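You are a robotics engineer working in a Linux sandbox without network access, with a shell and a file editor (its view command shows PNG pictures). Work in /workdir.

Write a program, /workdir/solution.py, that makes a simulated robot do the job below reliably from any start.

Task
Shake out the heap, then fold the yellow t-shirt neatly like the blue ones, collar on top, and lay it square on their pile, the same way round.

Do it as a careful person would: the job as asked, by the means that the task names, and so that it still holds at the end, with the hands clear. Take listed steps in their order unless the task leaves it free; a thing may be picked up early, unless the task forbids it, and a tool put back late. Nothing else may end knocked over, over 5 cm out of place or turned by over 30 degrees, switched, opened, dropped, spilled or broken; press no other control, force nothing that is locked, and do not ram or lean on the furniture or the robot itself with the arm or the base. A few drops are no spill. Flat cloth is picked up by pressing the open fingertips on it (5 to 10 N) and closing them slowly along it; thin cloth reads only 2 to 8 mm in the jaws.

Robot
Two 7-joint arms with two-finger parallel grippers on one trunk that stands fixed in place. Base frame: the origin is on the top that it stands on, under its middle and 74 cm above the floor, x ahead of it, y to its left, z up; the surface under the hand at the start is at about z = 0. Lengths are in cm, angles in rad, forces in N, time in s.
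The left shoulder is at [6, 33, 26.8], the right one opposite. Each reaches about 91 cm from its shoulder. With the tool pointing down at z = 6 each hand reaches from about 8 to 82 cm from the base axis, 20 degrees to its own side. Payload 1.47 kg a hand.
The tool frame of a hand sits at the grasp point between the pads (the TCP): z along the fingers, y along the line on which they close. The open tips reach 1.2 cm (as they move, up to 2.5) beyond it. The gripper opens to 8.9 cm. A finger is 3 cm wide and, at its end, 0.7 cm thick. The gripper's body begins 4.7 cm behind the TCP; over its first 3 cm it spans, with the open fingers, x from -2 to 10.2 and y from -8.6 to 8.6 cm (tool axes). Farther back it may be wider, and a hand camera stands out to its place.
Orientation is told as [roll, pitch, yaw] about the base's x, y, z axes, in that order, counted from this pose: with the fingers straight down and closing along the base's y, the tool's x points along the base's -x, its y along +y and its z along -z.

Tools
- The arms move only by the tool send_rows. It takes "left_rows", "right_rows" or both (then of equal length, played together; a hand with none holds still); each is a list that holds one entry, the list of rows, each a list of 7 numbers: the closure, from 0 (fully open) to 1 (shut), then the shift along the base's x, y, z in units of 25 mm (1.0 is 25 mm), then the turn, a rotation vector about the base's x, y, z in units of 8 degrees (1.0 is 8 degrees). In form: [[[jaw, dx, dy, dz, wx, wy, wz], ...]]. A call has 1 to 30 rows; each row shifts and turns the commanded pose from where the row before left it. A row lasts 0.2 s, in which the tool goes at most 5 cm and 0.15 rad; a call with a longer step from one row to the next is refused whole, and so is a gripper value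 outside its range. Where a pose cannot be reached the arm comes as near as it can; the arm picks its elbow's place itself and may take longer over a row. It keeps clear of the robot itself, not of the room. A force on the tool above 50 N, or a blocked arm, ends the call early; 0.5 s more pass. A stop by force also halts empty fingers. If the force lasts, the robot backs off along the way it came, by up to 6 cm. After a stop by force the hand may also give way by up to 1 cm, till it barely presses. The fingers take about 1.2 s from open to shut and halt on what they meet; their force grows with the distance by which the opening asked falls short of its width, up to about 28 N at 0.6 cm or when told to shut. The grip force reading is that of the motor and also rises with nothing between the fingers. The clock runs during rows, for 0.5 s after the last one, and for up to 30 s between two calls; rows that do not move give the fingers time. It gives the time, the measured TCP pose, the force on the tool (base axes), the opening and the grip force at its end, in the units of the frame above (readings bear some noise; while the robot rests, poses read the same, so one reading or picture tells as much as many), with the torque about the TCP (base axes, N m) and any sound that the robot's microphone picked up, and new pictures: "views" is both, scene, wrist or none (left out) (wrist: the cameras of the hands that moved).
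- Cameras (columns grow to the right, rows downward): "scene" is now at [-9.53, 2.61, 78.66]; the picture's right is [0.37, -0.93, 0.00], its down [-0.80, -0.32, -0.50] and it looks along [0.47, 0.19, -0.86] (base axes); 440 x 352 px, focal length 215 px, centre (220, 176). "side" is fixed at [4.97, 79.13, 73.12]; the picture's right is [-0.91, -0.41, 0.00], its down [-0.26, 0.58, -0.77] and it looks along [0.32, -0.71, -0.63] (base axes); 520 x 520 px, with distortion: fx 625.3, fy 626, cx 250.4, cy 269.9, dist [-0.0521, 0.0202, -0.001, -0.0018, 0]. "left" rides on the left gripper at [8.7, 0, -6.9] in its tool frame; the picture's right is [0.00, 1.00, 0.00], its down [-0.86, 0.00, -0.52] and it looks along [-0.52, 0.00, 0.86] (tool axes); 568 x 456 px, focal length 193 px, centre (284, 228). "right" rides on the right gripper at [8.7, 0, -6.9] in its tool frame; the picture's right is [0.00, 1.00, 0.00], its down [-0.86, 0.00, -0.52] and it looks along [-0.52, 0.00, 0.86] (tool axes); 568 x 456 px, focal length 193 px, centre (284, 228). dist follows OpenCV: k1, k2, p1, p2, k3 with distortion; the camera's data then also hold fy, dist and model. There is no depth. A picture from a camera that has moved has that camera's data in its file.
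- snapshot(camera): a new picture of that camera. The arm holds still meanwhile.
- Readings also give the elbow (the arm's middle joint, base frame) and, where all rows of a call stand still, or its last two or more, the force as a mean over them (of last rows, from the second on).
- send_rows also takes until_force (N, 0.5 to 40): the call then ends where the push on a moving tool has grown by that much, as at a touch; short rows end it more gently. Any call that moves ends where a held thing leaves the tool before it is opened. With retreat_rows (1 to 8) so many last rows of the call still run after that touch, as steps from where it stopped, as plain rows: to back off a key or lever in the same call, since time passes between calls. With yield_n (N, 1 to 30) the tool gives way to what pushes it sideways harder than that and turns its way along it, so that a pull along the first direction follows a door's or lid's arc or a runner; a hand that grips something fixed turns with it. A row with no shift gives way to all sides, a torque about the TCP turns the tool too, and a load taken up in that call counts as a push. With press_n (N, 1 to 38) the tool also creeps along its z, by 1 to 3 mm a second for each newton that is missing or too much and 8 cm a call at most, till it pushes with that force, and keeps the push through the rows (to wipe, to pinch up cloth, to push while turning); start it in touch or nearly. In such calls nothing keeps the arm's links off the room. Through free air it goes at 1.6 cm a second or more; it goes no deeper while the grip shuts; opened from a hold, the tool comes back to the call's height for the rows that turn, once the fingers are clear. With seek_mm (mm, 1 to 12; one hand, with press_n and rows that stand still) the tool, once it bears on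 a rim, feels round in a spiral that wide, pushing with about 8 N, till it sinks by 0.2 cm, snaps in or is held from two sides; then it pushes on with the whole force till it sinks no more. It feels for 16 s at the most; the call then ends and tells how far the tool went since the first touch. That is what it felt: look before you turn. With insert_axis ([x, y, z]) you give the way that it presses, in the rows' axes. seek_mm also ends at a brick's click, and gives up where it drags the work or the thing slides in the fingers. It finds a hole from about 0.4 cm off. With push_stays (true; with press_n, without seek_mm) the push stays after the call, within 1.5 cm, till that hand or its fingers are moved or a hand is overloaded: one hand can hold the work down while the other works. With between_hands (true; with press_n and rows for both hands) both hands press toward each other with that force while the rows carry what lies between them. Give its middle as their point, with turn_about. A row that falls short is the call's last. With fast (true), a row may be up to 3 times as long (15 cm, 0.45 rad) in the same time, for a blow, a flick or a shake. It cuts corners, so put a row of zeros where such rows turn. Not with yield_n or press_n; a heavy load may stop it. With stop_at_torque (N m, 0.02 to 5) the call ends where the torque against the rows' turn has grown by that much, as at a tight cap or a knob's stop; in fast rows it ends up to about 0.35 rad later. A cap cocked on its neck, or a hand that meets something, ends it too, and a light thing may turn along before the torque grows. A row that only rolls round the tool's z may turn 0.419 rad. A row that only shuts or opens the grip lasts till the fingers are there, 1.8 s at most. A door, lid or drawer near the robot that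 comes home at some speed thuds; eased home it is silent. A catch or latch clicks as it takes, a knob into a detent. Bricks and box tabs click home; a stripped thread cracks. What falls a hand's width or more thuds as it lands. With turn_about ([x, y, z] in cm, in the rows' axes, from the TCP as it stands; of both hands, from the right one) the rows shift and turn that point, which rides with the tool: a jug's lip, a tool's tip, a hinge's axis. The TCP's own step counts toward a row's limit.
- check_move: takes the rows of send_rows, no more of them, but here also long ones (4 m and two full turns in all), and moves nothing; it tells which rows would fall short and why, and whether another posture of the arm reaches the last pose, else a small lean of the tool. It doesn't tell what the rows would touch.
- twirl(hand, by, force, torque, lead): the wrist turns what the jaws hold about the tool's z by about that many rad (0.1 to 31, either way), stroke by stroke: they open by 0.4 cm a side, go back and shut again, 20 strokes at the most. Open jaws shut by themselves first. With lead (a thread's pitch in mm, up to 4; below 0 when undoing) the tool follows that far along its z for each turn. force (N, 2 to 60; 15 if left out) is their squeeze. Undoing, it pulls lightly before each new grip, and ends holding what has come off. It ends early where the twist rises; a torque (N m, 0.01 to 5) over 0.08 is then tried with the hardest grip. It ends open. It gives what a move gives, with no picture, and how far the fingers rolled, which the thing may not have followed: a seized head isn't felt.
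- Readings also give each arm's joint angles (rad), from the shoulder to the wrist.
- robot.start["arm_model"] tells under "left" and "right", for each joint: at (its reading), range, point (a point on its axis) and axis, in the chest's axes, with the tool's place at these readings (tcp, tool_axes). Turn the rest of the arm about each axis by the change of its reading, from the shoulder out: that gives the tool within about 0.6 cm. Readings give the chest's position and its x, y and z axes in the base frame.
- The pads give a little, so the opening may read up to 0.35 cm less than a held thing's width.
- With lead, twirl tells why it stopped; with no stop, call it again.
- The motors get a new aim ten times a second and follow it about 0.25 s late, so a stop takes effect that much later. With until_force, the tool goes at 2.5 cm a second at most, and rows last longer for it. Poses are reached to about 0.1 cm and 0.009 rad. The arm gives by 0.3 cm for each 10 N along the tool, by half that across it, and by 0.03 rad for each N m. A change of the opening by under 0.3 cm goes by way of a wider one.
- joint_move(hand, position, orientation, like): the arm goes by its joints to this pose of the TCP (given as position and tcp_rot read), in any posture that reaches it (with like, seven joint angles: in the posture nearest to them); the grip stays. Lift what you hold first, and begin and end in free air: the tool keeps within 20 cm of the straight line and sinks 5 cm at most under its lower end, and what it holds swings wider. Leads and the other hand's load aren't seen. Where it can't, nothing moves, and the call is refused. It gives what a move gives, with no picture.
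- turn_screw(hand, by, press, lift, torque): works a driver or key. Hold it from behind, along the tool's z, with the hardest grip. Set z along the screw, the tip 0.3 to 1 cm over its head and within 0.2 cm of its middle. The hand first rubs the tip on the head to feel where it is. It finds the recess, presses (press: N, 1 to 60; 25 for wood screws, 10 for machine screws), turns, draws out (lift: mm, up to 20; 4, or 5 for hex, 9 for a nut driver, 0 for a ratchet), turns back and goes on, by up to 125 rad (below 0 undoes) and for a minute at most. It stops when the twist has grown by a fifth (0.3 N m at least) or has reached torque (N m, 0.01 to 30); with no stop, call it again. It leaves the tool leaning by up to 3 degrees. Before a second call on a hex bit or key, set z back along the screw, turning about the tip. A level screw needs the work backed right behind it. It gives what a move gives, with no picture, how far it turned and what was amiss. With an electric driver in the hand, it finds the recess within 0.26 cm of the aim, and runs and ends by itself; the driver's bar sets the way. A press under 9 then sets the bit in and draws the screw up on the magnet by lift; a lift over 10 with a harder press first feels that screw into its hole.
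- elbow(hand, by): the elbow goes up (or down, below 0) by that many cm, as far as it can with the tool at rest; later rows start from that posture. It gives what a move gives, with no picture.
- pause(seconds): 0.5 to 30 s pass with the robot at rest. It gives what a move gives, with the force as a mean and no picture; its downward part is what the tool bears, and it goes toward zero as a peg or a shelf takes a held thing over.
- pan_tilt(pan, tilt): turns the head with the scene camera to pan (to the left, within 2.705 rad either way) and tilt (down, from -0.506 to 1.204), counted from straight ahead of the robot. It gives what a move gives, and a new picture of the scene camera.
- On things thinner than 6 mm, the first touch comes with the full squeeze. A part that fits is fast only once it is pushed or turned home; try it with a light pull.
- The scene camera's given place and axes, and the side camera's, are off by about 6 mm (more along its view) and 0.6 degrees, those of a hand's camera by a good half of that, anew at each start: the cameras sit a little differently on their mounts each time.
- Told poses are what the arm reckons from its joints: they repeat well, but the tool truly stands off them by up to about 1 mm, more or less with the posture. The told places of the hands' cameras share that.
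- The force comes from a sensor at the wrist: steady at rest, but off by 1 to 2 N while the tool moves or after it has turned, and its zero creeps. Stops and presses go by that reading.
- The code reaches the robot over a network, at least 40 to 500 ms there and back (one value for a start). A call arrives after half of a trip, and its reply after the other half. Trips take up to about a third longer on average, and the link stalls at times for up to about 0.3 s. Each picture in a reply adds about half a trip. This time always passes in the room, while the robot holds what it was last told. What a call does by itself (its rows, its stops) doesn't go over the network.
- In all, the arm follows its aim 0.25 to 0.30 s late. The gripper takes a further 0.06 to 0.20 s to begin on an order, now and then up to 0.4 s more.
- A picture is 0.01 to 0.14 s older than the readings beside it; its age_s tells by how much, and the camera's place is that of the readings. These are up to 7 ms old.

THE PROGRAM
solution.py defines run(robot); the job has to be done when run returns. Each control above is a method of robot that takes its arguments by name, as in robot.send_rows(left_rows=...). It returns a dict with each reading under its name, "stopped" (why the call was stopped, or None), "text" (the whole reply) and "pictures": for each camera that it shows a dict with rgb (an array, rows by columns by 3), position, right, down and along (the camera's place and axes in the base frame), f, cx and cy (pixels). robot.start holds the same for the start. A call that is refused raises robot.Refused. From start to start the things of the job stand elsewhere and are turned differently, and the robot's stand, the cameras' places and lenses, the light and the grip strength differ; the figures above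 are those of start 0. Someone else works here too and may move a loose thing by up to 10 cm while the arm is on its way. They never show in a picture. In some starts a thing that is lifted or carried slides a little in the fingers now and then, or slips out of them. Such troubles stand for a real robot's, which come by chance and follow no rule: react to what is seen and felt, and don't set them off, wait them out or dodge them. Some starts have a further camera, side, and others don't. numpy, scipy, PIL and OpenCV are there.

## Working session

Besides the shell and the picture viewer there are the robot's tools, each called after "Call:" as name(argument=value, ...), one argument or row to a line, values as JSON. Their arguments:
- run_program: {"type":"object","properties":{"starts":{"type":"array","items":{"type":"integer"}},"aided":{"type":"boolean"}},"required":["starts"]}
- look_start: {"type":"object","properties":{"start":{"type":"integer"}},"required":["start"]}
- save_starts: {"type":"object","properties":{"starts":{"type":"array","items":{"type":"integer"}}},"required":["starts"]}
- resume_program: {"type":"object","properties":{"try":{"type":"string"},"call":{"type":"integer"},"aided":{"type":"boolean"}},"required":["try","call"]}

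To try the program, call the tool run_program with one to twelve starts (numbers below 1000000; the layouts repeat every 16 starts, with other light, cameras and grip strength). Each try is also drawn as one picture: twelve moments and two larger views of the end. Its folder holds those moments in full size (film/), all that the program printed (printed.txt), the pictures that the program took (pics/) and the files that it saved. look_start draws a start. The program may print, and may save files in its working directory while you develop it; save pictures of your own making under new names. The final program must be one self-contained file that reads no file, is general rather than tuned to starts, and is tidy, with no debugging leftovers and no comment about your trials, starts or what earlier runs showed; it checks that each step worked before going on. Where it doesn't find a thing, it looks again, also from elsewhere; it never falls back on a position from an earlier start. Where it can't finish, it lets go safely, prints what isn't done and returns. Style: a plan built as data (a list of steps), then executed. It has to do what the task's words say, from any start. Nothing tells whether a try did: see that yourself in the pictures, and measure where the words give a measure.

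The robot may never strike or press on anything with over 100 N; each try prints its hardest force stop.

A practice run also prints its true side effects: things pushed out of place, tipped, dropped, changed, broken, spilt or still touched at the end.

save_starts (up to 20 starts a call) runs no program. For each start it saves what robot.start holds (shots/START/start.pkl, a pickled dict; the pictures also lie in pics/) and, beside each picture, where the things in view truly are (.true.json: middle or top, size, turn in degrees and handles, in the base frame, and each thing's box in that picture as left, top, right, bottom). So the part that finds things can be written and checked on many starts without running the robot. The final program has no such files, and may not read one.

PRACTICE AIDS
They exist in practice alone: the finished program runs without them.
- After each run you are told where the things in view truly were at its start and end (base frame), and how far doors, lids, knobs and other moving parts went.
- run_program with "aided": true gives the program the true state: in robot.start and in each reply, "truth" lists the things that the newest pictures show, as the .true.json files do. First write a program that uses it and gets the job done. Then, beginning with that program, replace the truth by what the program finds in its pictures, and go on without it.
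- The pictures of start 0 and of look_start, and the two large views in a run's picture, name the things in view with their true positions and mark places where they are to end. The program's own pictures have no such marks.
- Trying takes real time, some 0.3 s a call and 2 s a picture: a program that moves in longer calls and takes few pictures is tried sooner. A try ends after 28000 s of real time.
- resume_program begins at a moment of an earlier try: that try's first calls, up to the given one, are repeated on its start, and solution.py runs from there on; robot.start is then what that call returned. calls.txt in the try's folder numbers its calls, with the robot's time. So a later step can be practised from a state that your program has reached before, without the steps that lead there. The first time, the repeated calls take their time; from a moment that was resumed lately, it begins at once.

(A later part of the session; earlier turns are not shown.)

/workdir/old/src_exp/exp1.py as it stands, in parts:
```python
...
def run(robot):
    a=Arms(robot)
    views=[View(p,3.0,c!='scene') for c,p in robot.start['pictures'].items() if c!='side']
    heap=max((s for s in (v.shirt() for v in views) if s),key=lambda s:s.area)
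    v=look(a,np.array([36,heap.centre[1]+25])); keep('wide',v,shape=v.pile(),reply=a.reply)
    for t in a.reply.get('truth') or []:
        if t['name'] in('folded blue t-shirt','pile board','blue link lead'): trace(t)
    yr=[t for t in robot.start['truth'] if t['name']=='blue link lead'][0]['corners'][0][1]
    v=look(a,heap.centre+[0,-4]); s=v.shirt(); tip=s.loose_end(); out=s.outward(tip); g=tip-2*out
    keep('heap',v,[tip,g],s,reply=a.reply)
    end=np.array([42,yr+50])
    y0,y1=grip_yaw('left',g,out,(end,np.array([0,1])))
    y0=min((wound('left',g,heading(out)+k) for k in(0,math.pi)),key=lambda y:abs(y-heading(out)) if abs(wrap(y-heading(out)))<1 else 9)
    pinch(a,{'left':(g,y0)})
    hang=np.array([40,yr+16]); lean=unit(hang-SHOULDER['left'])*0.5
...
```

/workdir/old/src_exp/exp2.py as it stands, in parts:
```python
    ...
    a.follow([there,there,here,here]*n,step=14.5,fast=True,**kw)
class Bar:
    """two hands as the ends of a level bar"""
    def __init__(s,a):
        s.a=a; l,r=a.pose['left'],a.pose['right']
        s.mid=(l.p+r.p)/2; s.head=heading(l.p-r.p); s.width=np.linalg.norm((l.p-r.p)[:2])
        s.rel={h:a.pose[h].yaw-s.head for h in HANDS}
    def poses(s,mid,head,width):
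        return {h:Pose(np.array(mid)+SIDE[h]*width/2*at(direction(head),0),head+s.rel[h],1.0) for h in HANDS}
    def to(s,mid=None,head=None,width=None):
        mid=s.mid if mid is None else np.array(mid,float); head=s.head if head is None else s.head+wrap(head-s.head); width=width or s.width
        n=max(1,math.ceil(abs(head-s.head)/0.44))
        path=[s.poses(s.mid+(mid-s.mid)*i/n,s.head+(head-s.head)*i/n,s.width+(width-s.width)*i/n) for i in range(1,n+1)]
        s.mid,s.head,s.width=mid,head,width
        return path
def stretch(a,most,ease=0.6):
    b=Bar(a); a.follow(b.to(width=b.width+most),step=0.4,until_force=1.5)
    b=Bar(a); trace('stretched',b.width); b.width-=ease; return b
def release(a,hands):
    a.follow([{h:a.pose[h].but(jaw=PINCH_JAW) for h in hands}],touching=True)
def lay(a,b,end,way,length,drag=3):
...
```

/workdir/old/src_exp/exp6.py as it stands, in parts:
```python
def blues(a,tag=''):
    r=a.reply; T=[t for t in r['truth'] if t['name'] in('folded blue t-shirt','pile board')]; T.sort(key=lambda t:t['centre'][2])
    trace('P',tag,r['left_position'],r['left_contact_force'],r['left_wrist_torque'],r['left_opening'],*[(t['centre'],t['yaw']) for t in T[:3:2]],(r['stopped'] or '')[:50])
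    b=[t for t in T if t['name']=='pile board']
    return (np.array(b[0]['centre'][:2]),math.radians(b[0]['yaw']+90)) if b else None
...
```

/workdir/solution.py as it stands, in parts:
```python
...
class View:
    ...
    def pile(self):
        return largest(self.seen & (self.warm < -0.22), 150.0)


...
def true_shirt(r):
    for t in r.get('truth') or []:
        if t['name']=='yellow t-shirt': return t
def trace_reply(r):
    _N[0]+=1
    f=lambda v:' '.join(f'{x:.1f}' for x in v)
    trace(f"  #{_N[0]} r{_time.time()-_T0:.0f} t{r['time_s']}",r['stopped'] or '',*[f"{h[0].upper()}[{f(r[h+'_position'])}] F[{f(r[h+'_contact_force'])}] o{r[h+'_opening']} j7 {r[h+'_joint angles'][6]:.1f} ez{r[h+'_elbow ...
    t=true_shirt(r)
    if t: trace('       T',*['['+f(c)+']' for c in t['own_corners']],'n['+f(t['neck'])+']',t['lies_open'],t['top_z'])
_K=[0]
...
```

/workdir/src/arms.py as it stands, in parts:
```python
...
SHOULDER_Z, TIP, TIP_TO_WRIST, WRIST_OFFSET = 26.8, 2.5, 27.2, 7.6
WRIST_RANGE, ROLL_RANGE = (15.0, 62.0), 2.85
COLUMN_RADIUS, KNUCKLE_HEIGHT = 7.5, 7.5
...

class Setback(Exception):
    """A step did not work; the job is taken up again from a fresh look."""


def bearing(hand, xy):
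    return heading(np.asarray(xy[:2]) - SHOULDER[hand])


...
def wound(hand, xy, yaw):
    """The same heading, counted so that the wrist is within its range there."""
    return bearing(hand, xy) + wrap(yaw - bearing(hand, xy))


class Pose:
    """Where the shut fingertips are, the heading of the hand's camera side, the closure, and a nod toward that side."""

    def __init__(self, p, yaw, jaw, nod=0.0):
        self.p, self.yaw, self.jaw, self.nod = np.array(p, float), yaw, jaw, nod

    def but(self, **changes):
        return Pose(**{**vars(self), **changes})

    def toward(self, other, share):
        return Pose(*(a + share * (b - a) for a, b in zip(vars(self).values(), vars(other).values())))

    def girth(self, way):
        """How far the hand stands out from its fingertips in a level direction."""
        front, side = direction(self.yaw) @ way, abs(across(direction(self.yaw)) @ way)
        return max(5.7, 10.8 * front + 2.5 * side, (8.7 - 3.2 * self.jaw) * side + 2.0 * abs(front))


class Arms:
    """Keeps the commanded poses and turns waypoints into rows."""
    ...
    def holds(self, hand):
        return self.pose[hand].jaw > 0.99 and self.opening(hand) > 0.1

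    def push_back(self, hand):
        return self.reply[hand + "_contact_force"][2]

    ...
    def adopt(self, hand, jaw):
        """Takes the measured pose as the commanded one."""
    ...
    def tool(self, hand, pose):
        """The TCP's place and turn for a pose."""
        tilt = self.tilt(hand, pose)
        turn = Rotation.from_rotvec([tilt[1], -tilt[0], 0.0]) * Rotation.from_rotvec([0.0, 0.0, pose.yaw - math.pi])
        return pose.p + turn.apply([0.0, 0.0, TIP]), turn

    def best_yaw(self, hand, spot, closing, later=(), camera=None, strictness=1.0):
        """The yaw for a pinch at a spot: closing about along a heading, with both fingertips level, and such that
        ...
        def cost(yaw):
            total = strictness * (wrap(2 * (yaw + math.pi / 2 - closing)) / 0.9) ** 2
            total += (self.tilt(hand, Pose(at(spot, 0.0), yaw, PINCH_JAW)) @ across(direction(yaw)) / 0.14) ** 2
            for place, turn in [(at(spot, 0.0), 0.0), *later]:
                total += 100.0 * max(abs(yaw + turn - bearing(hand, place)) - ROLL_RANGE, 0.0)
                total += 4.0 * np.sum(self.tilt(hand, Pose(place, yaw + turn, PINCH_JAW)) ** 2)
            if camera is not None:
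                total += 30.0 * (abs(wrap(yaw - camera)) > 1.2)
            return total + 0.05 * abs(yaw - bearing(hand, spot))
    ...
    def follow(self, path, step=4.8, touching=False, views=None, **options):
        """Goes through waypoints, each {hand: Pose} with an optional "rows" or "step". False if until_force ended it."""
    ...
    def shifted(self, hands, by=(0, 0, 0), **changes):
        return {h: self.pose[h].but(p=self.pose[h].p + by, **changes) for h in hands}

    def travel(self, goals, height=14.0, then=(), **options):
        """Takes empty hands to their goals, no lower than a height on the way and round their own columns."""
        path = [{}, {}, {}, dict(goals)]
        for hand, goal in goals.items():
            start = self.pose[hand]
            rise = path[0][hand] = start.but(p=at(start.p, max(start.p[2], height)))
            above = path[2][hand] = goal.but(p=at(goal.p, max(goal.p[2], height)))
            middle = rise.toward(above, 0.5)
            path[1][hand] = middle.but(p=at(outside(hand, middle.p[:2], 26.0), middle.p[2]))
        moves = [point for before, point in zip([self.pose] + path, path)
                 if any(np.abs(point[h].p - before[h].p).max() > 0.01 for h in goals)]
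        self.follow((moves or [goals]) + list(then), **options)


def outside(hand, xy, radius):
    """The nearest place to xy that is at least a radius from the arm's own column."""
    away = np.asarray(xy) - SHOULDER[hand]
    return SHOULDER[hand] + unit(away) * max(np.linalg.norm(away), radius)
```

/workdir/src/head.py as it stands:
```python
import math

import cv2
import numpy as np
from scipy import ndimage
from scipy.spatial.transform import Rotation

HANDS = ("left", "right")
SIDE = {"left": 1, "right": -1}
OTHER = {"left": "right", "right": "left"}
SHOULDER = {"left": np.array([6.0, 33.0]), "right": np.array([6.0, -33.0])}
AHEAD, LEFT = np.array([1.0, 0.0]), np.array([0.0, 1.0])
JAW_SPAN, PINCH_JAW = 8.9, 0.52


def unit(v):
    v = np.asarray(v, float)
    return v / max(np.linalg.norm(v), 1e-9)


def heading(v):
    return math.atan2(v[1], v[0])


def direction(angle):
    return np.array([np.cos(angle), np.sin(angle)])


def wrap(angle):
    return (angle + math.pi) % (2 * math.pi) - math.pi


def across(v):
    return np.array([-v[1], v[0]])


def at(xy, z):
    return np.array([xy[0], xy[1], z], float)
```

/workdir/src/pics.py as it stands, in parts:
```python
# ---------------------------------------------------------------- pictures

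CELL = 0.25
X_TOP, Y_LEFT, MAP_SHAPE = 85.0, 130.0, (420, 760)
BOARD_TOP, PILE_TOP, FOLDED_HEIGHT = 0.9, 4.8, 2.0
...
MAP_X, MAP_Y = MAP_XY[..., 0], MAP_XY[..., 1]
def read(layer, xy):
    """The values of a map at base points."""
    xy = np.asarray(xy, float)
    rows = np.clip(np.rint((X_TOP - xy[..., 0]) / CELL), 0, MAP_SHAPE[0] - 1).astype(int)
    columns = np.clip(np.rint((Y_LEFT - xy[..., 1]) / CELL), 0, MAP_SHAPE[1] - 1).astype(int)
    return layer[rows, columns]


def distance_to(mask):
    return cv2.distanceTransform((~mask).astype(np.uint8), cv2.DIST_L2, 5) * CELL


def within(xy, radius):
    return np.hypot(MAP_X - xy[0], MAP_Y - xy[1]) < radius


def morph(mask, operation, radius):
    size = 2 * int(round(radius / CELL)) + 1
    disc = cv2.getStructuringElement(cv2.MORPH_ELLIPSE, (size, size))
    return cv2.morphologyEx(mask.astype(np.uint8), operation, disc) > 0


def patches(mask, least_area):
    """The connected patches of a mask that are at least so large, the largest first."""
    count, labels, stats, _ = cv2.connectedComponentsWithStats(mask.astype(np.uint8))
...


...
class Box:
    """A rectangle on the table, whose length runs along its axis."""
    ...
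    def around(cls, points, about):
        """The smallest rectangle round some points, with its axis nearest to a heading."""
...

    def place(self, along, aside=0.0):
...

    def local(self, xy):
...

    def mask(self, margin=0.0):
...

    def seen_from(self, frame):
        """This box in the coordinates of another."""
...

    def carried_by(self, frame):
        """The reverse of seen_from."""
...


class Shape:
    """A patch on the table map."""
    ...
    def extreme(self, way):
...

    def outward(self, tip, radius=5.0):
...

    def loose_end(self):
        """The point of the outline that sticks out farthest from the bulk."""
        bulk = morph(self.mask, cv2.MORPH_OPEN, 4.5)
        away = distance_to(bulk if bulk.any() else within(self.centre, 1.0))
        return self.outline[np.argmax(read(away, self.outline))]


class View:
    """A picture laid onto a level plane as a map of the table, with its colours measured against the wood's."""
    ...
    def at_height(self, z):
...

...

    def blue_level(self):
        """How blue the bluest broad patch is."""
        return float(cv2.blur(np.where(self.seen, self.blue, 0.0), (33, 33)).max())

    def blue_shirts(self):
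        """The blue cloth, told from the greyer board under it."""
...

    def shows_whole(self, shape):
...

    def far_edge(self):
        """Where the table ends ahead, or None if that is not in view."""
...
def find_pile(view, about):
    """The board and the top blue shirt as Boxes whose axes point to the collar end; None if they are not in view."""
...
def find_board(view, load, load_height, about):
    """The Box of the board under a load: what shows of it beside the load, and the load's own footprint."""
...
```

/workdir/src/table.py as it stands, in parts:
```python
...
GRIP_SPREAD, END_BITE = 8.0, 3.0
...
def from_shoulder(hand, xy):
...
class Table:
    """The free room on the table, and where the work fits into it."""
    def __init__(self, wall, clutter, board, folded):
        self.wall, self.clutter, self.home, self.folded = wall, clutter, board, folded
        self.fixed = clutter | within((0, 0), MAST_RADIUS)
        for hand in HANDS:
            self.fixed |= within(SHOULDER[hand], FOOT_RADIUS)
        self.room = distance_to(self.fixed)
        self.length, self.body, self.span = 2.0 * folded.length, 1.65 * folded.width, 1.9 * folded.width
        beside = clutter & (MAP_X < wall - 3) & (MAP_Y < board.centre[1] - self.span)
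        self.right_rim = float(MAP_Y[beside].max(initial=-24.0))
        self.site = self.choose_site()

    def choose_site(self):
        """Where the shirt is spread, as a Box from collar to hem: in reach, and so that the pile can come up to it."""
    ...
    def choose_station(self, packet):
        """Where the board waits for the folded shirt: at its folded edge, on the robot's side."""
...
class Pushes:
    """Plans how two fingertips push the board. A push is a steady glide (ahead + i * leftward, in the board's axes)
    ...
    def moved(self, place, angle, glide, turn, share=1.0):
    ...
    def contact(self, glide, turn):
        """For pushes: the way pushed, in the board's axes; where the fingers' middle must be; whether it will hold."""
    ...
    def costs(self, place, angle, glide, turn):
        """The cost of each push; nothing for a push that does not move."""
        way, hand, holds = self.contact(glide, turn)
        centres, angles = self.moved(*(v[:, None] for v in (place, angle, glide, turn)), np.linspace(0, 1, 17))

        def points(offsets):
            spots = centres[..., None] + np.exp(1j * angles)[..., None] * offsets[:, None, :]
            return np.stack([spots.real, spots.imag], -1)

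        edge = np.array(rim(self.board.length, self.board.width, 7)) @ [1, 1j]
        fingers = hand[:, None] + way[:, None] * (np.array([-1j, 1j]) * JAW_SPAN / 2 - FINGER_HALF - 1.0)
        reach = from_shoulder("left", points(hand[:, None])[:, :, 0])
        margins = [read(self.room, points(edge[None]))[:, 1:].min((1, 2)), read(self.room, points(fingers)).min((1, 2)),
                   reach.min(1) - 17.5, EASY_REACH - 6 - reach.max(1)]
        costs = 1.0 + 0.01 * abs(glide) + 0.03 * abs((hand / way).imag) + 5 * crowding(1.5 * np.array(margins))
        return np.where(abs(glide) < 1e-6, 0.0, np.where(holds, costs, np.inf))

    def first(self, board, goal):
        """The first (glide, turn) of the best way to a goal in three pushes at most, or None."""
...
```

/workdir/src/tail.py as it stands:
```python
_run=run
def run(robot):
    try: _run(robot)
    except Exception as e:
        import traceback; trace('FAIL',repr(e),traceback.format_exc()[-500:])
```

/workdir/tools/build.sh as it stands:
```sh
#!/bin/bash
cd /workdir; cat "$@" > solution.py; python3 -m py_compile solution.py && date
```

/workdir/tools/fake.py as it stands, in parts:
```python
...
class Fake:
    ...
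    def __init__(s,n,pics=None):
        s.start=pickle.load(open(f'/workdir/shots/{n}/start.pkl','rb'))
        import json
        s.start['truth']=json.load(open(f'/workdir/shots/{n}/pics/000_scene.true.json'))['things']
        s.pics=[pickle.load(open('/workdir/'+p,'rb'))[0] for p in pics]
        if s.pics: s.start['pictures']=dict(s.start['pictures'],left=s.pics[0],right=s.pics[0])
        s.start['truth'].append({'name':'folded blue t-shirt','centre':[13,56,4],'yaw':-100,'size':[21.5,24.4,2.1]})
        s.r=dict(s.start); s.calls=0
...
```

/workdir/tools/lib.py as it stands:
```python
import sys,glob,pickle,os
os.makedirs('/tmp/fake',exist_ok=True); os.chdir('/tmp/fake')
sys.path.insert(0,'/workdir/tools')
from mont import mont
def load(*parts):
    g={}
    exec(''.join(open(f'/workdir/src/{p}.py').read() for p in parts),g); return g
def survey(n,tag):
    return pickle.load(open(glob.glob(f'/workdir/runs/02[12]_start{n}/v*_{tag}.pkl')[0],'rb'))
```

```bash
cd /workdir && python3 - <<'EOF'
s=open('/workdir/src/table.py').read()
s=s.replace("costs = 1.0 + 0.01 * abs(glide) +","costs = 1.0 + 0.01 * abs(glide) + 2.0 * turn ** 2 +")
s=s.replace("keep_","usable")
open('/workdir/src/table.py','w').write(s)
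EOF
python3 /tmp/t.py | grep -v rim | cut -c1-100 | sed 's/ 0\.[0-9]s//g'; python3 tools/mont.py view/a.png 6 320 $(ls runs/00[78]_start*/v0*_diag.jpg) $(ls runs/008_start*/v0*_flat.jpg)
```

```text
      4.63 (13,-63,-0.33);
      2.51 (-13,63,0.33);
      4.86 (19,0,0.19); 4.62 (0,-6,0.12); 4.19 (0,-41,0.07);
      3.17 (9,43,-0.35); 1.34 (-34,0,-0.01);
      5.26 (25,0,-0.25); 4.26 (0,-3,0.12); 3.47 (1,-39,0.29);
      3.0 (3,45,-0.16); 1.28 (-26,1,-0.03);
      3.77 (19,0,0.19); 2.74 (1,-53,0.26);
      3.09 (6,51,-0.21); 1.41 (-24,0,-0.26);
      5.97 (25,0,-0.25); 4.6 (-0,-64,0.27);
      3.26 (17,66,-0.02); 1.32 (-32,0,-0.01);
      6.98 (33,0,-0.33); 4.28 (-6,0,0.12); 4.16 (0,-3,0.06); 3.6 (1,-54,0.11);
      3.14 (11,60,0.04); 1.34 (-33,-1,0.01);
      4.67 (14,0,-0.28); 3.34 (1,-71,-0.30);
      3.45 (14,0,0.28); 2.06 (-8,72,0.27);
      3.93 (19,0,-0.38); 2.4 (0,-60,-0.11);
      3.11 (4,63,0.28); 1.3 (-19,-0,0.19);
      9.73 (-10,0,0.40); 6.55 (17,-58,-0.53); 2.5 (-0,-7,0.00);
      3.97 (0,14,0.14); 1.67 (-12,49,-0.03);
      4.31 (25,0,0.00); 3.03 (4,-56,0.18);
      3.06 (3,56,-0.20); 1.34 (-33,-0,0.03);
      4.31 (19,0,0.19); 2.99 (3,-49,0.11);
      2.99 (4,49,-0.09); 1.43 (-26,-0,-0.27);
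      4.4 (14,0,-0.14); 3.17 (1,-59,-0.27);
      3.04 (2,60,0.22); 1.28 (-19,0,0.18);
      7.71 (33,0,-0.33); 5.09 (-14,0,0.56); 3.14 (7,-51,0.01);
      3.48 (1,53,-0.22); 1.37 (-33,1,-0.01);
      5.86 (19,0,0.38); 4.7 (0,3,0.03); 3.63 (-1,-61,0.00);
      3.28 (13,53,-0.08); 1.52 (-34,-1,-0.29);
      4.16 (10,0,0.10); 3.02 (6,-51,0.10);
      2.74 (-1,51,-0.05); 1.19 (-13,0,-0.10);
      4.1 (19,0,0.00); 2.92 (6,-42,0.07);
      2.7 (0,41,-0.08); 1.24 (-24,0,0.00);
```

View /workdir/view/a.png

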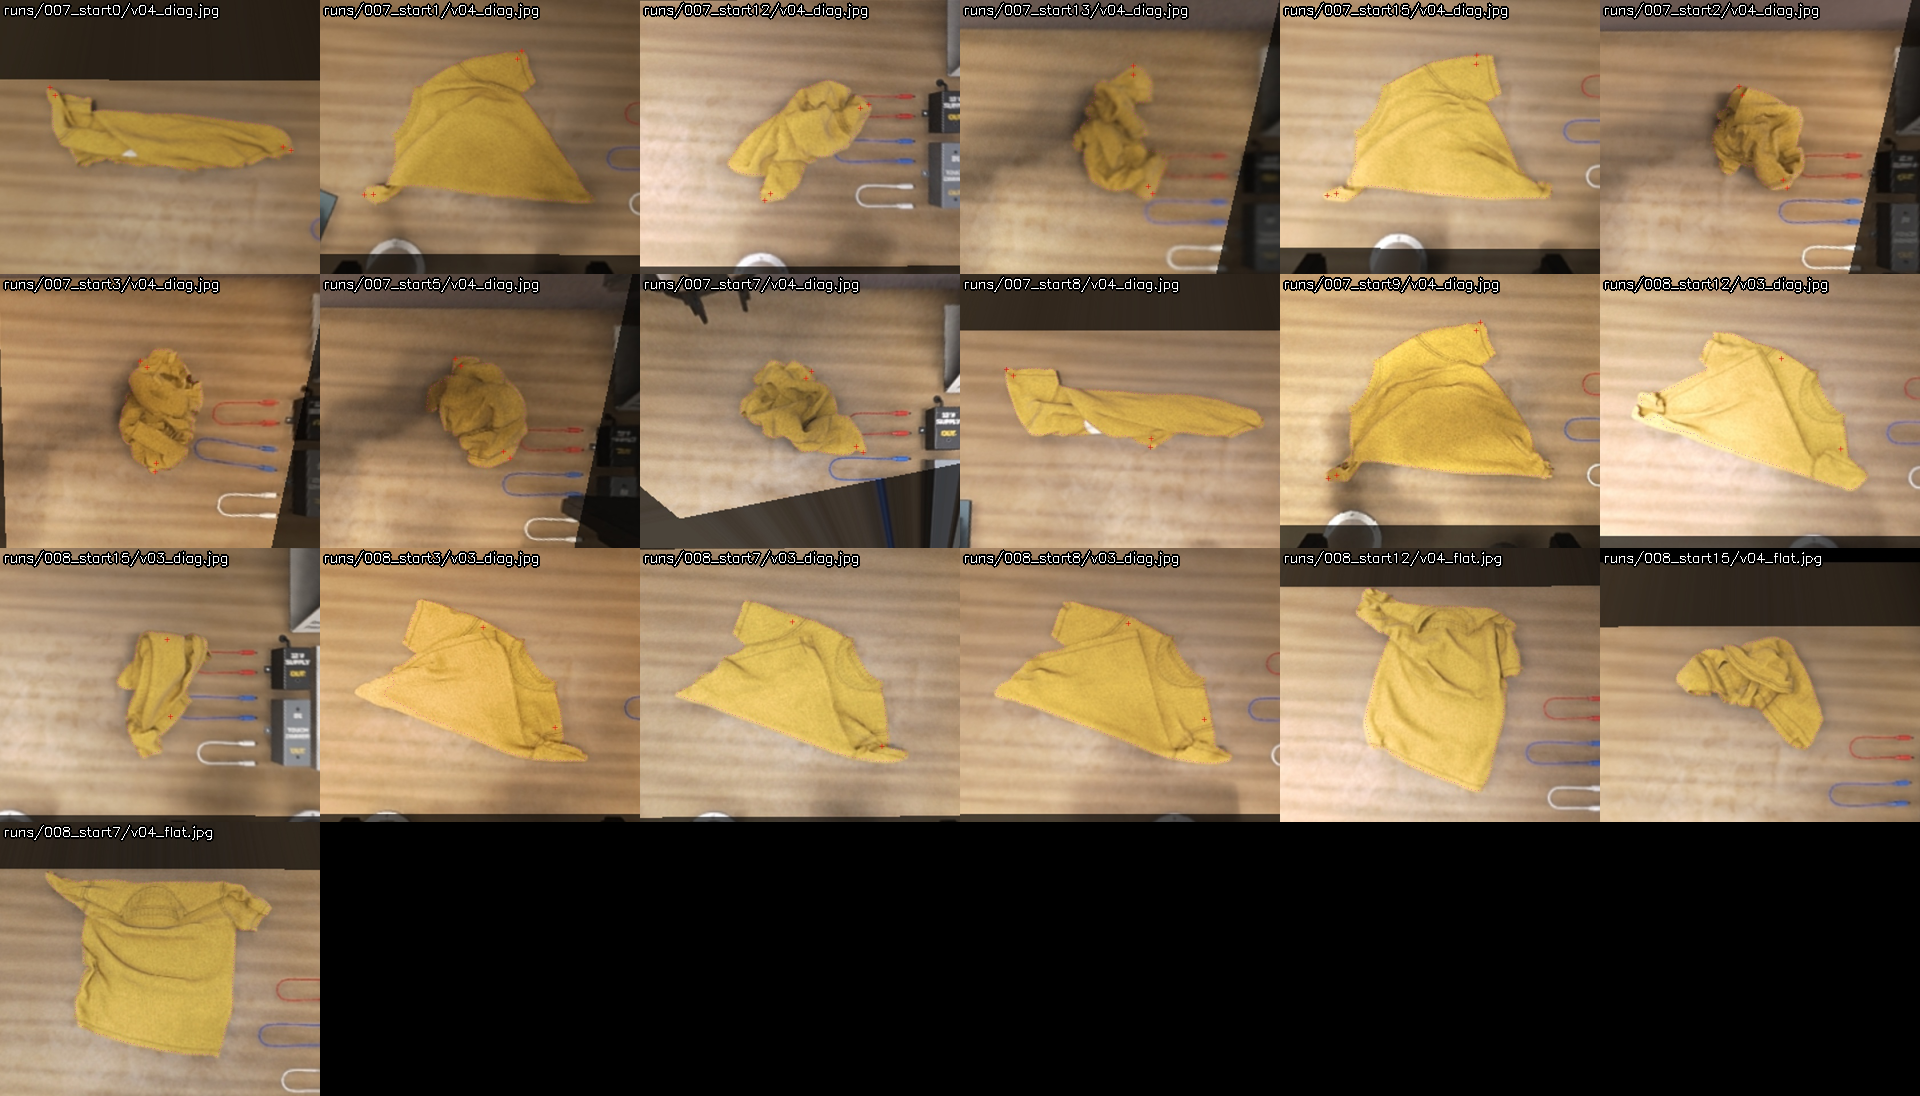

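```bash
cd /workdir && python3 - <<'EOF'
s=open('/workdir/src/arms.py').read()
s=s.replace('''class Setback(Exception):
    """A step did not work; the job is taken up again from a fresh look."""
''','''class Setback(Exception):
    """A step did not work. It may name the step from which to go on."""

    def __init__(self, reason, go_to=None):
        super().__init__(reason)
        self.go_to = go_to
''')
s=s.replace('''        tilt = self.tilt(hand, pose)
        turn = Rotation.from_rotvec([tilt[1], -tilt[0], 0.0]) * Rotation.from_rotvec([0.0, 0.0, pose.yaw - math.pi])
        return pose.p + turn.apply([0.0, 0.0, TIP]), turn
''','''        tilt, ahead = self.tilt(hand, pose), bearing(hand, pose.p)
        yaw = np.clip(pose.yaw, ahead - ROLL_RANGE, ahead + ROLL_RANGE)
        turn = Rotation.from_rotvec([tilt[1], -tilt[0], 0.0]) * Rotation.from_rotvec([0.0, 0.0, yaw - math.pi])
        return pose.p + turn.apply([0.0, 0.0, TIP]), turn

    def skimming(self, hand, pose):
        """The pose raised by as much as its lean brings a fingertip's corner down."""
        tilt, front = self.tilt(hand, pose), direction(pose.yaw)
        dip = abs(tilt @ front) * 1.1 + abs(tilt @ across(front)) * (1 - pose.jaw) * JAW_SPAN / 2
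        return pose.but(p=pose.p + [0.0, 0.0, dip])
''')
s=s.replace("total += 100.0 * max(abs(yaw + turn","total += 8.0 * max(abs(yaw + turn")
s=s.replace('''middle.but(p=at(outside(hand, middle.p[:2], 26.0), middle.p[2]))''','''middle.but(p=at(between(hand, middle.p[:2], 26.0, math.inf), middle.p[2]))''')
s=s.replace('''def outside(hand, xy, radius):
    """The nearest place to xy that is at least a radius from the arm's own column."""
    away = np.asarray(xy) - SHOULDER[hand]
    return SHOULDER[hand] + unit(away) * max(np.linalg.norm(away), radius)
''','''class Bar:
    """Both hands as the ends of a level bar, with the cloth held between them."""

    def __init__(self, arms):
        left, right = (arms.pose[h].p for h in HANDS)
        self.middle, self.angle, self.width = (left + right) / 2, heading(left - right), np.linalg.norm((left - right)[:2])
        self.yaws = {h: arms.pose[h].yaw - self.angle for h in HANDS}

    def to(self, middle=None, angle=None, width=None):
        """Waypoints to a new place, heading and width; the bar is then taken to be there."""
        old = np.array([*self.middle, self.angle, self.width])
        self.middle = self.middle if middle is None else np.array(middle, float)
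        self.angle += 0.0 if angle is None else wrap(angle - self.angle)
        self.width = width or self.width
        new = np.array([*self.middle, self.angle, self.width])
        steps = np.linspace(old, new, 2 + int(abs(new[3] - old[3]) / 0.44))[1:]
        return [{h: Pose(step[:3] + SIDE[h] * step[4] / 2 * at(direction(step[3]), 0.0), step[3] + self.yaws[h], 1.0)
                 for h in HANDS} for step in steps]
''')
s=s.replace('''class Pose:
''','''def between(hand, xy, nearest, farthest):
    """The place nearest to xy whose distance from the arm's own column is within bounds."""
    away = np.asarray(xy) - SHOULDER[hand]
    return SHOULDER[hand] + unit(away) * np.clip(np.linalg.norm(away), nearest, farthest)


class Pose:
''',1)
open('/workdir/src/arms.py','w').write(s)

s=open('/workdir/src/pics.py').read()
s=s.replace('''    def blue_level(self):''','''    def shows_print(self, shirt):
        """Whether the white print on the shirt's front is in sight."""
        inside = morph(morph(shirt.mask, cv2.MORPH_CLOSE, 4.0), cv2.MORPH_ERODE, 0.5)
        white = inside & (self.blue > 0.15) & (self.light > np.median(self.light[shirt.mask]))
        return white.sum() * CELL ** 2 > 4.0

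    def blue_level(self):''')
s=s.replace('''    def loose_end(self):''','''    def edge(self, frame, along=None, aside=None, side=1, band=1.2):
        """In a frame: how far out the outline lies to one side at a station, or toward one end at a distance aside."""
        u, w = frame.local(self.outline)
        fixed, where, free = (u, along, w) if aside is None else (w, aside, u)
        near = abs(fixed - where) < max(band, abs(fixed - where).min() + CELL)
        return float((side * free[near]).max())

    def loose_end(self):''')
open('/workdir/src/pics.py','w').write(s)

s=open('/workdir/src/table.py').read()
s=s.replace('''        self.site = self.choose_site()
''','''        self.lane = min(self.right_rim + 30.0, (self.right_rim + MAP_Y[board.mask()].min()) / 2)
        self.site = self.choose_site()
''')
open('/workdir/src/table.py','w').write(s)
EOF
cat > src/job.py <<'EOF'
# ---------------------------------------------------------------- looking, pinching, spreading

Grip = namedtuple("Grip", "spot inward yaw")
PRESS = 9.0
SEARCH = [(36, 15), (36, 50), (36, -15), (22, 80), (55, 15), (18, 5), (55, 60)]


class Job:
    """The robot and what it knows so far."""

    def __init__(self, robot):
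        self.robot, self.arms = robot, Arms(robot)
        self.table = self.view = self.shirt = None
        self.holder, self.handovers, self.end_to_take = "right", 1, None
        self.bar = self.frame = self.packet = None
        self.board = self.top_shirt = self.load = None

    def picture(self, hand):
        reply = self.robot.snapshot(camera=hand)
        trace_truth(reply)
        return View(reply["pictures"][hand])

    def parked(self, hand, beside):
        """A place where a hand is out of the other's way and sight."""
        y = max(beside[1] + 38.0, 50.0) if hand == "left" else min(beside[1] - 42.0, -18.0)
        return Pose([32.0, y, 38.0], SIDE[hand] * 0.7, 0.0)

    def look(self, centre, hand="left", height=42.0, nod=0.2, back=8.0, alone=False):
        """A view from above; the other hand goes aside unless it is to be left alone."""
        spot = between(hand, [min(centre[0] - back, self.arms.wall - 14.0), centre[1]], 24.0, 54.0)
        goals = {hand: Pose(at(spot, height), wound(hand, spot, 0.0), 0.0, nod)}
        if not alone:
            goals[OTHER[hand]] = self.parked(OTHER[hand], spot)
        self.arms.travel(goals)
        return self.picture(hand)

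    def see_shirt(self, centre, z=0.5):
        """Looks where the shirt should be, and elsewhere if it is not all in view there."""
        for centre in [centre, *SEARCH]:
            for height in (42.0, 47.0):
                self.view = self.look(centre, height=height).at_height(z)
                self.shirt = self.view.shirt()
                if self.shirt is None:
                    break
                if self.view.shows_whole(self.shirt):
                    return self.shirt
                centre = self.shirt.centre
        raise Setback("the yellow shirt is not to be seen")

    def grip(self, hand, spot, inward, closing, later=(), **wishes):
        return Grip(spot, inward, self.arms.best_yaw(hand, spot, closing, later, **wishes))

    def still_there(self, hand, spot):
        """Whether the hovering hand sees the shirt's outline near a spot where it was seen before."""
        view = self.picture(hand)
        near = view.seen & self.view.seen & within(spot, 5.5)
        before, now = self.shirt.mask, view.yellow > 0.2
        gone = (near & (distance_to(~before) > 1.5) & (view.yellow < 0.1) & (view.blue < 0.15)).sum() * CELL ** 2
        come = (near & now & (distance_to(before) > 2.0)).sum() * CELL ** 2
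        trace("hover", hand, gone, come)
        return gone < 5.0 and come < 10.0

    def pinch(self, grips, floor=0.0):
        """Presses the half open fingertips on the cloth and shuts them along it. The finger that is farther in stays
        on its spot, so that the other one scoops the edge and the rest of the shirt is not drawn along."""
        arms = self.arms

        def opened(grip, z):
            closing = across(direction(grip.yaw))
            start = grip.spot - (1 - PINCH_JAW) * JAW_SPAN / 2 * (closing @ grip.inward) * closing
            return Pose(at(start, floor + z), grip.yaw, PINCH_JAW)

        def shut(grip, z):
            return Pose(at(grip.spot - 0.2 * grip.inward, z), grip.yaw, 1.0)

        arms.travel({h: opened(g, 13.0) for h, g in grips.items()}, height=floor + 13.0)
        hand = next(iter(grips))
        if not self.still_there(hand, grips[hand].spot):
            raise Setback("the shirt is no longer where it was seen", AGAIN)
        for _ in range(3):
            arms.follow([{h: opened(g, 4.0) for h, g in grips.items()}])
            unloaded = {h: arms.push_back(h) for h in grips}
            poses = {h: arms.skimming(h, opened(g, -0.4)) for h, g in grips.items()}
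            for rows in (3, 1, 1, 1):
                arms.follow([{**poses, "rows": rows}], touching=True)
                lacking = {h: PRESS - (arms.push_back(h) - unloaded[h]) for h in grips}
                poses = {h: pose.but(p=pose.p - [0.0, 0.0, 0.06 * lacking[h]]) for h, pose in poses.items()}
                if max(lacking.values()) < 4.0:
                    break
            level = {h: arms.skimming(h, shut(g, poses[h].p[2] - arms.skimming(h, opened(g, -floor)).p[2]))
                     for h, g in grips.items()}
            arms.follow([poses, {**{h: p.but(p=p.p + [0.0, 0.0, 0.25]) for h, p in level.items()}, "rows": 7},
                         {**{h: p.but(p=p.p + [0.0, 0.0, 0.35]) for h, p in level.items()}, "rows": 3}], touching=True)
            grips = {h: g._replace(spot=g.spot + g.inward) for h, g in grips.items() if not arms.holds(h)}
            if not grips:
                return
            trace("missed", list(grips))
            arms.follow([arms.shifted(grips, [0.0, 0.0, 4.0])], touching=True)
        raise Setback("the fingers did not catch the cloth", AGAIN)

    def carry(self, path, **options):
        """Follows a path with cloth in the hands that it moves, and makes sure that they still have it."""
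        went_through = self.arms.follow(path, touching=True, **options)
        if not all(self.arms.holds(h) for h in HANDS if h in path[0]):
            raise Setback("the cloth slipped out of the fingers")
        return went_through

    def let_go(self, hands, jaw=0.55):
        self.arms.follow([self.arms.shifted(hands, jaw=jaw)], touching=True)
        self.arms.follow([self.arms.shifted(hands, [0.0, 0.0, 9.0])])

    def shake(self, hands, by):
        here, there = self.arms.shifted(hands), self.arms.shifted(hands, np.array(by))
        self.carry([there, there, here, here] * 2, step=14.5, fast=True)

    def take_pair(self, spots, inwards, end, angle):
        """Pinches two spots, the jaws across the line between them, for a spread that ends at a place and heading."""
        line = spots["left"] - spots["right"]
        turn, half = wrap(angle - heading(line)), np.linalg.norm(line) / 2 * direction(angle)
        stops = [end, [self.table.wall - 48.0, end[1]]]
        self.pinch({h: self.grip(h, spots[h], inwards[h], heading(line) + math.pi / 2,
                                 [(at(stop + SIDE[h] * half, 5.0), turn) for stop in stops]) for h in HANDS})

    def spread(self, start, end, drop, slack):
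        """Lifts the shirt in both hands, draws it taut, shakes it and lays it down: the end that hangs lowest, by
        `drop`, touches the table below `start`, and the hands go on to `end`."""
        way = unit(end - start)
        bar = Bar(self.arms)
        angle = heading(across(way) * np.sign(way[0]))
        aloft = np.array([self.table.wall - 33.0, (start[1] + end[1]) / 2])
        path = bar.to(at((bar.middle[:2] + aloft) / 2, 28.0), width=min(bar.width - 1.0, slack))
        self.carry(path + bar.to(at(aloft, drop + 7.0), angle))
        self.carry(bar.to(width=self.table.length + 12.0), step=0.4, until_force=1.5)
        bar = Bar(self.arms)
        trace("taut", bar.width)
        self.carry(bar.to(width=bar.width - 0.6))
        self.shake(HANDS, [9.0, 0.0, 0.0])
        left_over = max(drop + 1.0 - np.linalg.norm(end - start), 0.0)
        self.carry(bar.to(at(start, drop + 4.0)) + bar.to(at(start + 6.0 * way, drop - 3.0))
                   + bar.to(at(end - 3.0 * way, 4.0 + left_over)) + bar.to(at(end, 1.5 + left_over / 3)), step=4.0)
        self.let_go(HANDS)
        self.bar = bar


# ---------------------------------------------------------------- the steps: finding things


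def survey(job):
    """Finds the heap, the wall, the pile and whatever else lies on the table."""
    pictures = job.robot.start["pictures"]
    found = [View(pictures[name], 3.0, name in HANDS).shirt() for name in ("scene", *HANDS) if name in pictures]
    found = [shape for shape in found if shape]
    job.see_shirt(max(found, key=lambda shape: shape.area).centre if found else SEARCH[0])
    views, y = [job.view], job.shirt.centre[1]
    for x, aside in ((44.0, 0.0), (50.0, 20.0), (55.0, 35.0)):
        views.append(job.look([x, max(y, 5.0) + aside], height=44.0, back=0.0))
        wall = views[-1].far_edge()
        if wall:
            break
    else:
        raise Setback("the far edge of the table is not to be seen")
    job.arms.wall = wall
    glimpses = [shape.centre for shape in (view.at_height(PILE_TOP).blue_shirts() for view in views) if shape]
    see_pile(job, glimpses[0] if glimpses else np.array([20.0, y + 55.0]), 0.0)
    clutter = np.any([view.clutter() for view in views], axis=0)
    clutter &= ~np.any([patch for patch in patches(clutter, 0.0) if (patch & job.board.mask()).any()] + [job.board.mask()], axis=0)
    folded = Box(job.top_shirt.centre, job.top_shirt.angle, job.top_shirt.length + 1.0, job.top_shirt.width + 1.0)
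    job.table = Table(wall, clutter, job.board, folded)
    trace("table", wall, job.table.right_rim, job.table.lane, fmt(job.table.site), fmt(folded))
    keep("survey", views[0], [], None, [corners(job.table.site), corners(job.board)], extra=job.table.fixed)


def see_pile(job, centre, about):
    """Looks at the pile from above, and for it elsewhere if it is not where it should be."""
    for centre in [centre, *SEARCH[::-1]]:
        for _ in range(3):
            view = job.look(centre, height=44.0, nod=0.12, back=0.0)
            shirts = view.at_height(PILE_TOP).blue_shirts()
            if shirts is None:
                break
            found = find_pile(view, about)
            if found and np.linalg.norm(shirts.centre - centre) < 7.0:
                job.board, job.top_shirt = found
                trace("pile", fmt(job.board), fmt(job.top_shirt))
                keep("pile", view.at_height(PILE_TOP), [], shirts, [corners(b) for b in found])
                return
            centre = shirts.centre
    raise Setback("the pile is not to be seen")


# ---------------------------------------------------------------- the steps: from heap to flat


def pick_up(job):
    """One hand takes the loose end of the heap, or the end that was chosen for it."""
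    hand, shirt = job.holder, job.see_shirt(job.shirt.centre, 1.0)
    tip = shirt.loose_end() if job.end_to_take is None else shirt.extreme(job.end_to_take)
    out = shirt.outward(tip)
    keep("heap", job.view, [tip, tip - 2 * out], shirt)
    job.arms.travel({OTHER[hand]: job.parked(OTHER[hand], max(tip, hanging_place(job)[0], key=lambda xy: -SIDE[hand] * xy[1]))})
    job.pinch({hand: job.grip(hand, tip - 2.0 * out, -out, heading(out) + math.pi / 2, strictness=0.5)})
    job.end_to_take = None


def hanging_place(job):
    """Where one hand holds the shirt up, and the way along which it then trails it."""
    y = min(job.table.right_rim + 26.0, 32.0 if job.holder == "right" else 36.0)
    return np.array([job.table.wall - 36.0, y]), direction(-0.55 if job.holder == "right" else 0.9)


def shake_out(job):
    """The shirt is held up till it hangs free, and shaken."""
    hand, arms = job.holder, job.arms
    spot, way = hanging_place(job)
    now = arms.pose[hand]
    yaws = [wound(hand, spot, heading(way) + turn) for turn in (0.0, math.pi)]
    yaw = min(yaws, key=lambda yaw: abs(yaw - now.yaw) + 10 * (abs(yaw - bearing(hand, spot)) > ROLL_RANGE))
    job.carry([arms.shifted([hand], [0.0, 0.0, max(12.0 - now.p[2], 2.0)]),
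               {hand: Pose(at(spot, job.table.length + 10.0), yaw, 1.0)}])
    job.shake([hand], [0.0, 0.0, -8.0])


def take_lowest(job):
    """The hanging shirt is trailed on the table, and the other hand takes the corner that hung lowest."""
    holder, taker, arms = job.holder, OTHER[job.holder], job.arms
    spot, way = hanging_place(job)
    length = job.table.length
    job.carry([{holder: arms.pose[holder].but(p=at(spot + along * way, z))}
               for along, z in ((-2.0, length + 6.0), (4.0, length - 1.0), (27.0, length - 25.0))], step=4.0)
    for aside in (8.0, 2.0):
        job.view = job.look(spot + [0.0, SIDE[taker] * aside], taker, height=38.0, alone=True).at_height(1.0)
        job.shirt = job.view.shirt()
        if job.shirt:
            break
    else:
        raise Setback("the trailing shirt is not to be seen")
    tip = job.shirt.extreme(-way)
    out = unit(job.shirt.outward(tip) - way)
    keep("line", job.view, [tip, tip - 2 * out], job.shirt)
    turn = wrap(math.pi / 2 - heading(-SIDE[taker] * way))
    later = [(at([job.table.wall - 44.0, job.table.lane + SIDE[taker] * length / 2], 5.0), turn)]
    job.pinch({taker: job.grip(taker, tip - 2.0 * job.shirt.outward(tip), -out, heading(out) + math.pi / 2, later, strictness=0.5)})
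    job.handovers -= 1
    if job.handovers > 0:
        job.carry([{holder: arms.pose[holder].but(p=at(arms.pose[holder].p, 10.0))}])
        job.let_go([holder])
        arms.travel({holder: job.parked(holder, spot)})
        job.holder = taker
        return shake_out
    job.carry([arms.shifted([taker], [0.0, 0.0, 20.0])])


def lay_corner_to_corner(job):
    """Held by two opposite corners, the shirt lies down as a triangle with a sleeve at its top."""
    end = np.array([job.table.wall - 44.0, job.table.lane])
    job.spread(end + 33.0 * direction(-0.12), end, 0.66 * job.table.length, 0.92 * job.table.length)
    shirt = job.see_shirt(end + [14.0, 0.0])
    trace("diag", shirt.area)
    keep("diag", job.view, [], shirt)
    if hem_corners(job):
        return lay_by_hem
    if shirt.area < 0.3 * job.table.length * job.table.body:
        raise Setback("the shirt did not open out")


def shoulders(job):
    """Two points on the triangle's collar edge, each a hand's width from its sleeve's end: the robot's left first."""
    shirt = job.shirt
    frame = Box(job.bar.middle[:2], job.bar.angle - math.pi / 2, 0.0, 0.0)
    height, aside = frame.local(shirt.outline)
    hem_side = np.sign(aside[height > height.max() - 4.0].mean() - (aside.max() + aside.min()) / 2) or 1.0
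    ends = [int(np.argmax(height + 0.3 * hem_side * aside)), int(np.argmax(-hem_side * aside - 0.5 * height))]
    edge = np.roll(shirt.outline, -ends[0], axis=0)
    count = (ends[1] - ends[0]) % len(edge)
    edge = max(edge[:count + 1], edge[:count - 1:-1], key=lambda part: frame.local(part)[0].mean() if len(part) else -99)
    points = [edge[np.argmax(np.linalg.norm(edge - edge[0], axis=1) > 11.0)],
              edge[::-1][np.argmax(np.linalg.norm(edge[::-1] - edge[-1], axis=1) > 9.0)]]
    return points if hem_side > 0 else points[::-1]


def lay_by_shoulders(job):
    """Held by the shoulders, the shirt lies down with its hem open on the far side."""
    shirt, table = job.see_shirt(job.shirt.centre), job.table
    edges = dict(zip(HANDS, shoulders(job)))
    inwards = {h: -shirt.outward(edges[h], 4.0) for h in HANDS}
    spots = {h: edges[h] + 2.5 * inwards[h] for h in HANDS}
    keep("shoulders", job.view, list(spots.values()), shirt)
    y = min(table.lane, table.right_rim + 25.0)
    end = np.array([25.0, y])
    job.take_pair(spots, inwards, end, math.pi / 2)
    job.spread(np.array([table.wall - 14.0, y]), end, table.length - 5.0, table.body)
    job.see_shirt([table.wall - 32.0, y])
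    keep("open", job.view, list((hem_corners(job) or {}).values()), job.shirt)
    if not hem_corners(job):
        raise Setback("the hem did not come to lie open")


def hem_corners(job):
    """The two far corners, if they are far enough from each other and from the near end to be those of the hem."""
    shirt, table = job.shirt, job.table
    tips = {h: shirt.extreme(direction(SIDE[h] * 0.7)) for h in HANDS}
    width = np.linalg.norm(tips["left"] - tips["right"])
    depth = min(tip[0] for tip in tips.values()) - shirt.outline[:, 0].min()
    trace("hem", round(width, 1), round(depth, 1), round(shirt.area))
    wide = 0.68 * table.body < width < 1.15 * table.body
    return tips if wide and depth > 0.5 * table.length and shirt.area > 0.55 * table.length * table.body else None


def turn_over_if_face_up(job):
    """With its front up, the shirt is started anew by the other hand, from the sleeve on the right."""
    if job.view.shows_print(job.shirt):
        job.holder, job.handovers, job.end_to_take = "left", 1, unit([-0.6, -1.0])
        raise Setback("the shirt lies with its front up", pick_up)


def lay_by_hem(job):
    """Held by the hem and laid away from the robot, the shirt lies flat on its front."""
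    site = job.table.site
    shirt = job.see_shirt(job.shirt.centre)
    turn_over_if_face_up(job)
    tips = hem_corners(job)
    if tips is None:
        raise Setback("the hem does not lie open")
    inwards = {h: -shirt.outward(tips[h]) for h in HANDS}
    end = site.place(site.length / 2 - 2.0)
    job.take_pair({h: tips[h] + 3.2 * inwards[h] for h in HANDS}, inwards, end, site.angle + math.pi / 2)
    job.spread(site.place(1.5 - site.length / 2), end, site.length - 4.5, job.table.body)
    shirt = job.see_shirt(site.centre)
    turn_over_if_face_up(job)
    job.frame = frame_of(shirt, site.angle, {side: None for side in (1, -1)})
    along, aside = job.frame.local(shirt.points)
    symmetry = read(shirt.mask, job.frame.place(along, -aside)).mean()
    fill = shirt.area / (job.table.length * job.table.body)
    trace("flat", fmt(job.frame), round(symmetry, 3), round(fill, 3), "site", fmt(site))
    keep("flat", job.view, [], shirt, [corners(job.frame)])
    if symmetry < 0.94 or fill < 0.84:
        raise Setback("the shirt does not lie flat", lay_by_hem)


def frame_of(shirt, about, halves):
    """The Box from the tips of the collar to the hem. `halves` gives, for each side whose edge is to be trusted,
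    how far that edge lies from the middle line; None if both sides are alike."""
    frame = Box.around(shirt.outline, about)
    frame = Box(frame.centre, about, frame.length, frame.width)
    for _ in range(4):
        along, aside = frame.local(shirt.outline)
        tips = [np.argmin(along + 100.0 * (abs(side * aside - 6.0) > 4.5)) for side in (1, -1)]
        collar = along[tips].mean()
        hem = np.mean([shirt.edge(frame, aside=offset) for offset in (-6.0, -3.0, 0.0, 3.0, 6.0)])
        stations = collar + np.linspace(0.55, 0.92, 10) * (hem - collar)
        edges = {side: np.array([shirt.edge(frame, along=u, side=side, band=0.5) for u in stations]) for side in (1, -1)}
        middles = np.mean([side * (edges[side] - (half or 0.0)) for side, half in halves.items()], axis=0)
        slope, offset = np.polyfit([*stations, *[collar] * 6], [*middles, *[aside[tips].mean()] * 6], 1)
        middle = (collar + hem) / 2
        frame = Box(frame.place(middle, offset + slope * middle), frame.angle + slope, hem - collar,
                    float(np.median(edges[1] + edges[-1])))
    return frame


EOF
cat > src/fold.py <<'EOF'
# ---------------------------------------------------------------- the steps: folding

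FLAP_BITE = 2.4


def stroke_out(job, hands, way, z, length=3.0):
    """Lets go while moving on, so that the trailing finger turns down the edge that was in the jaws."""
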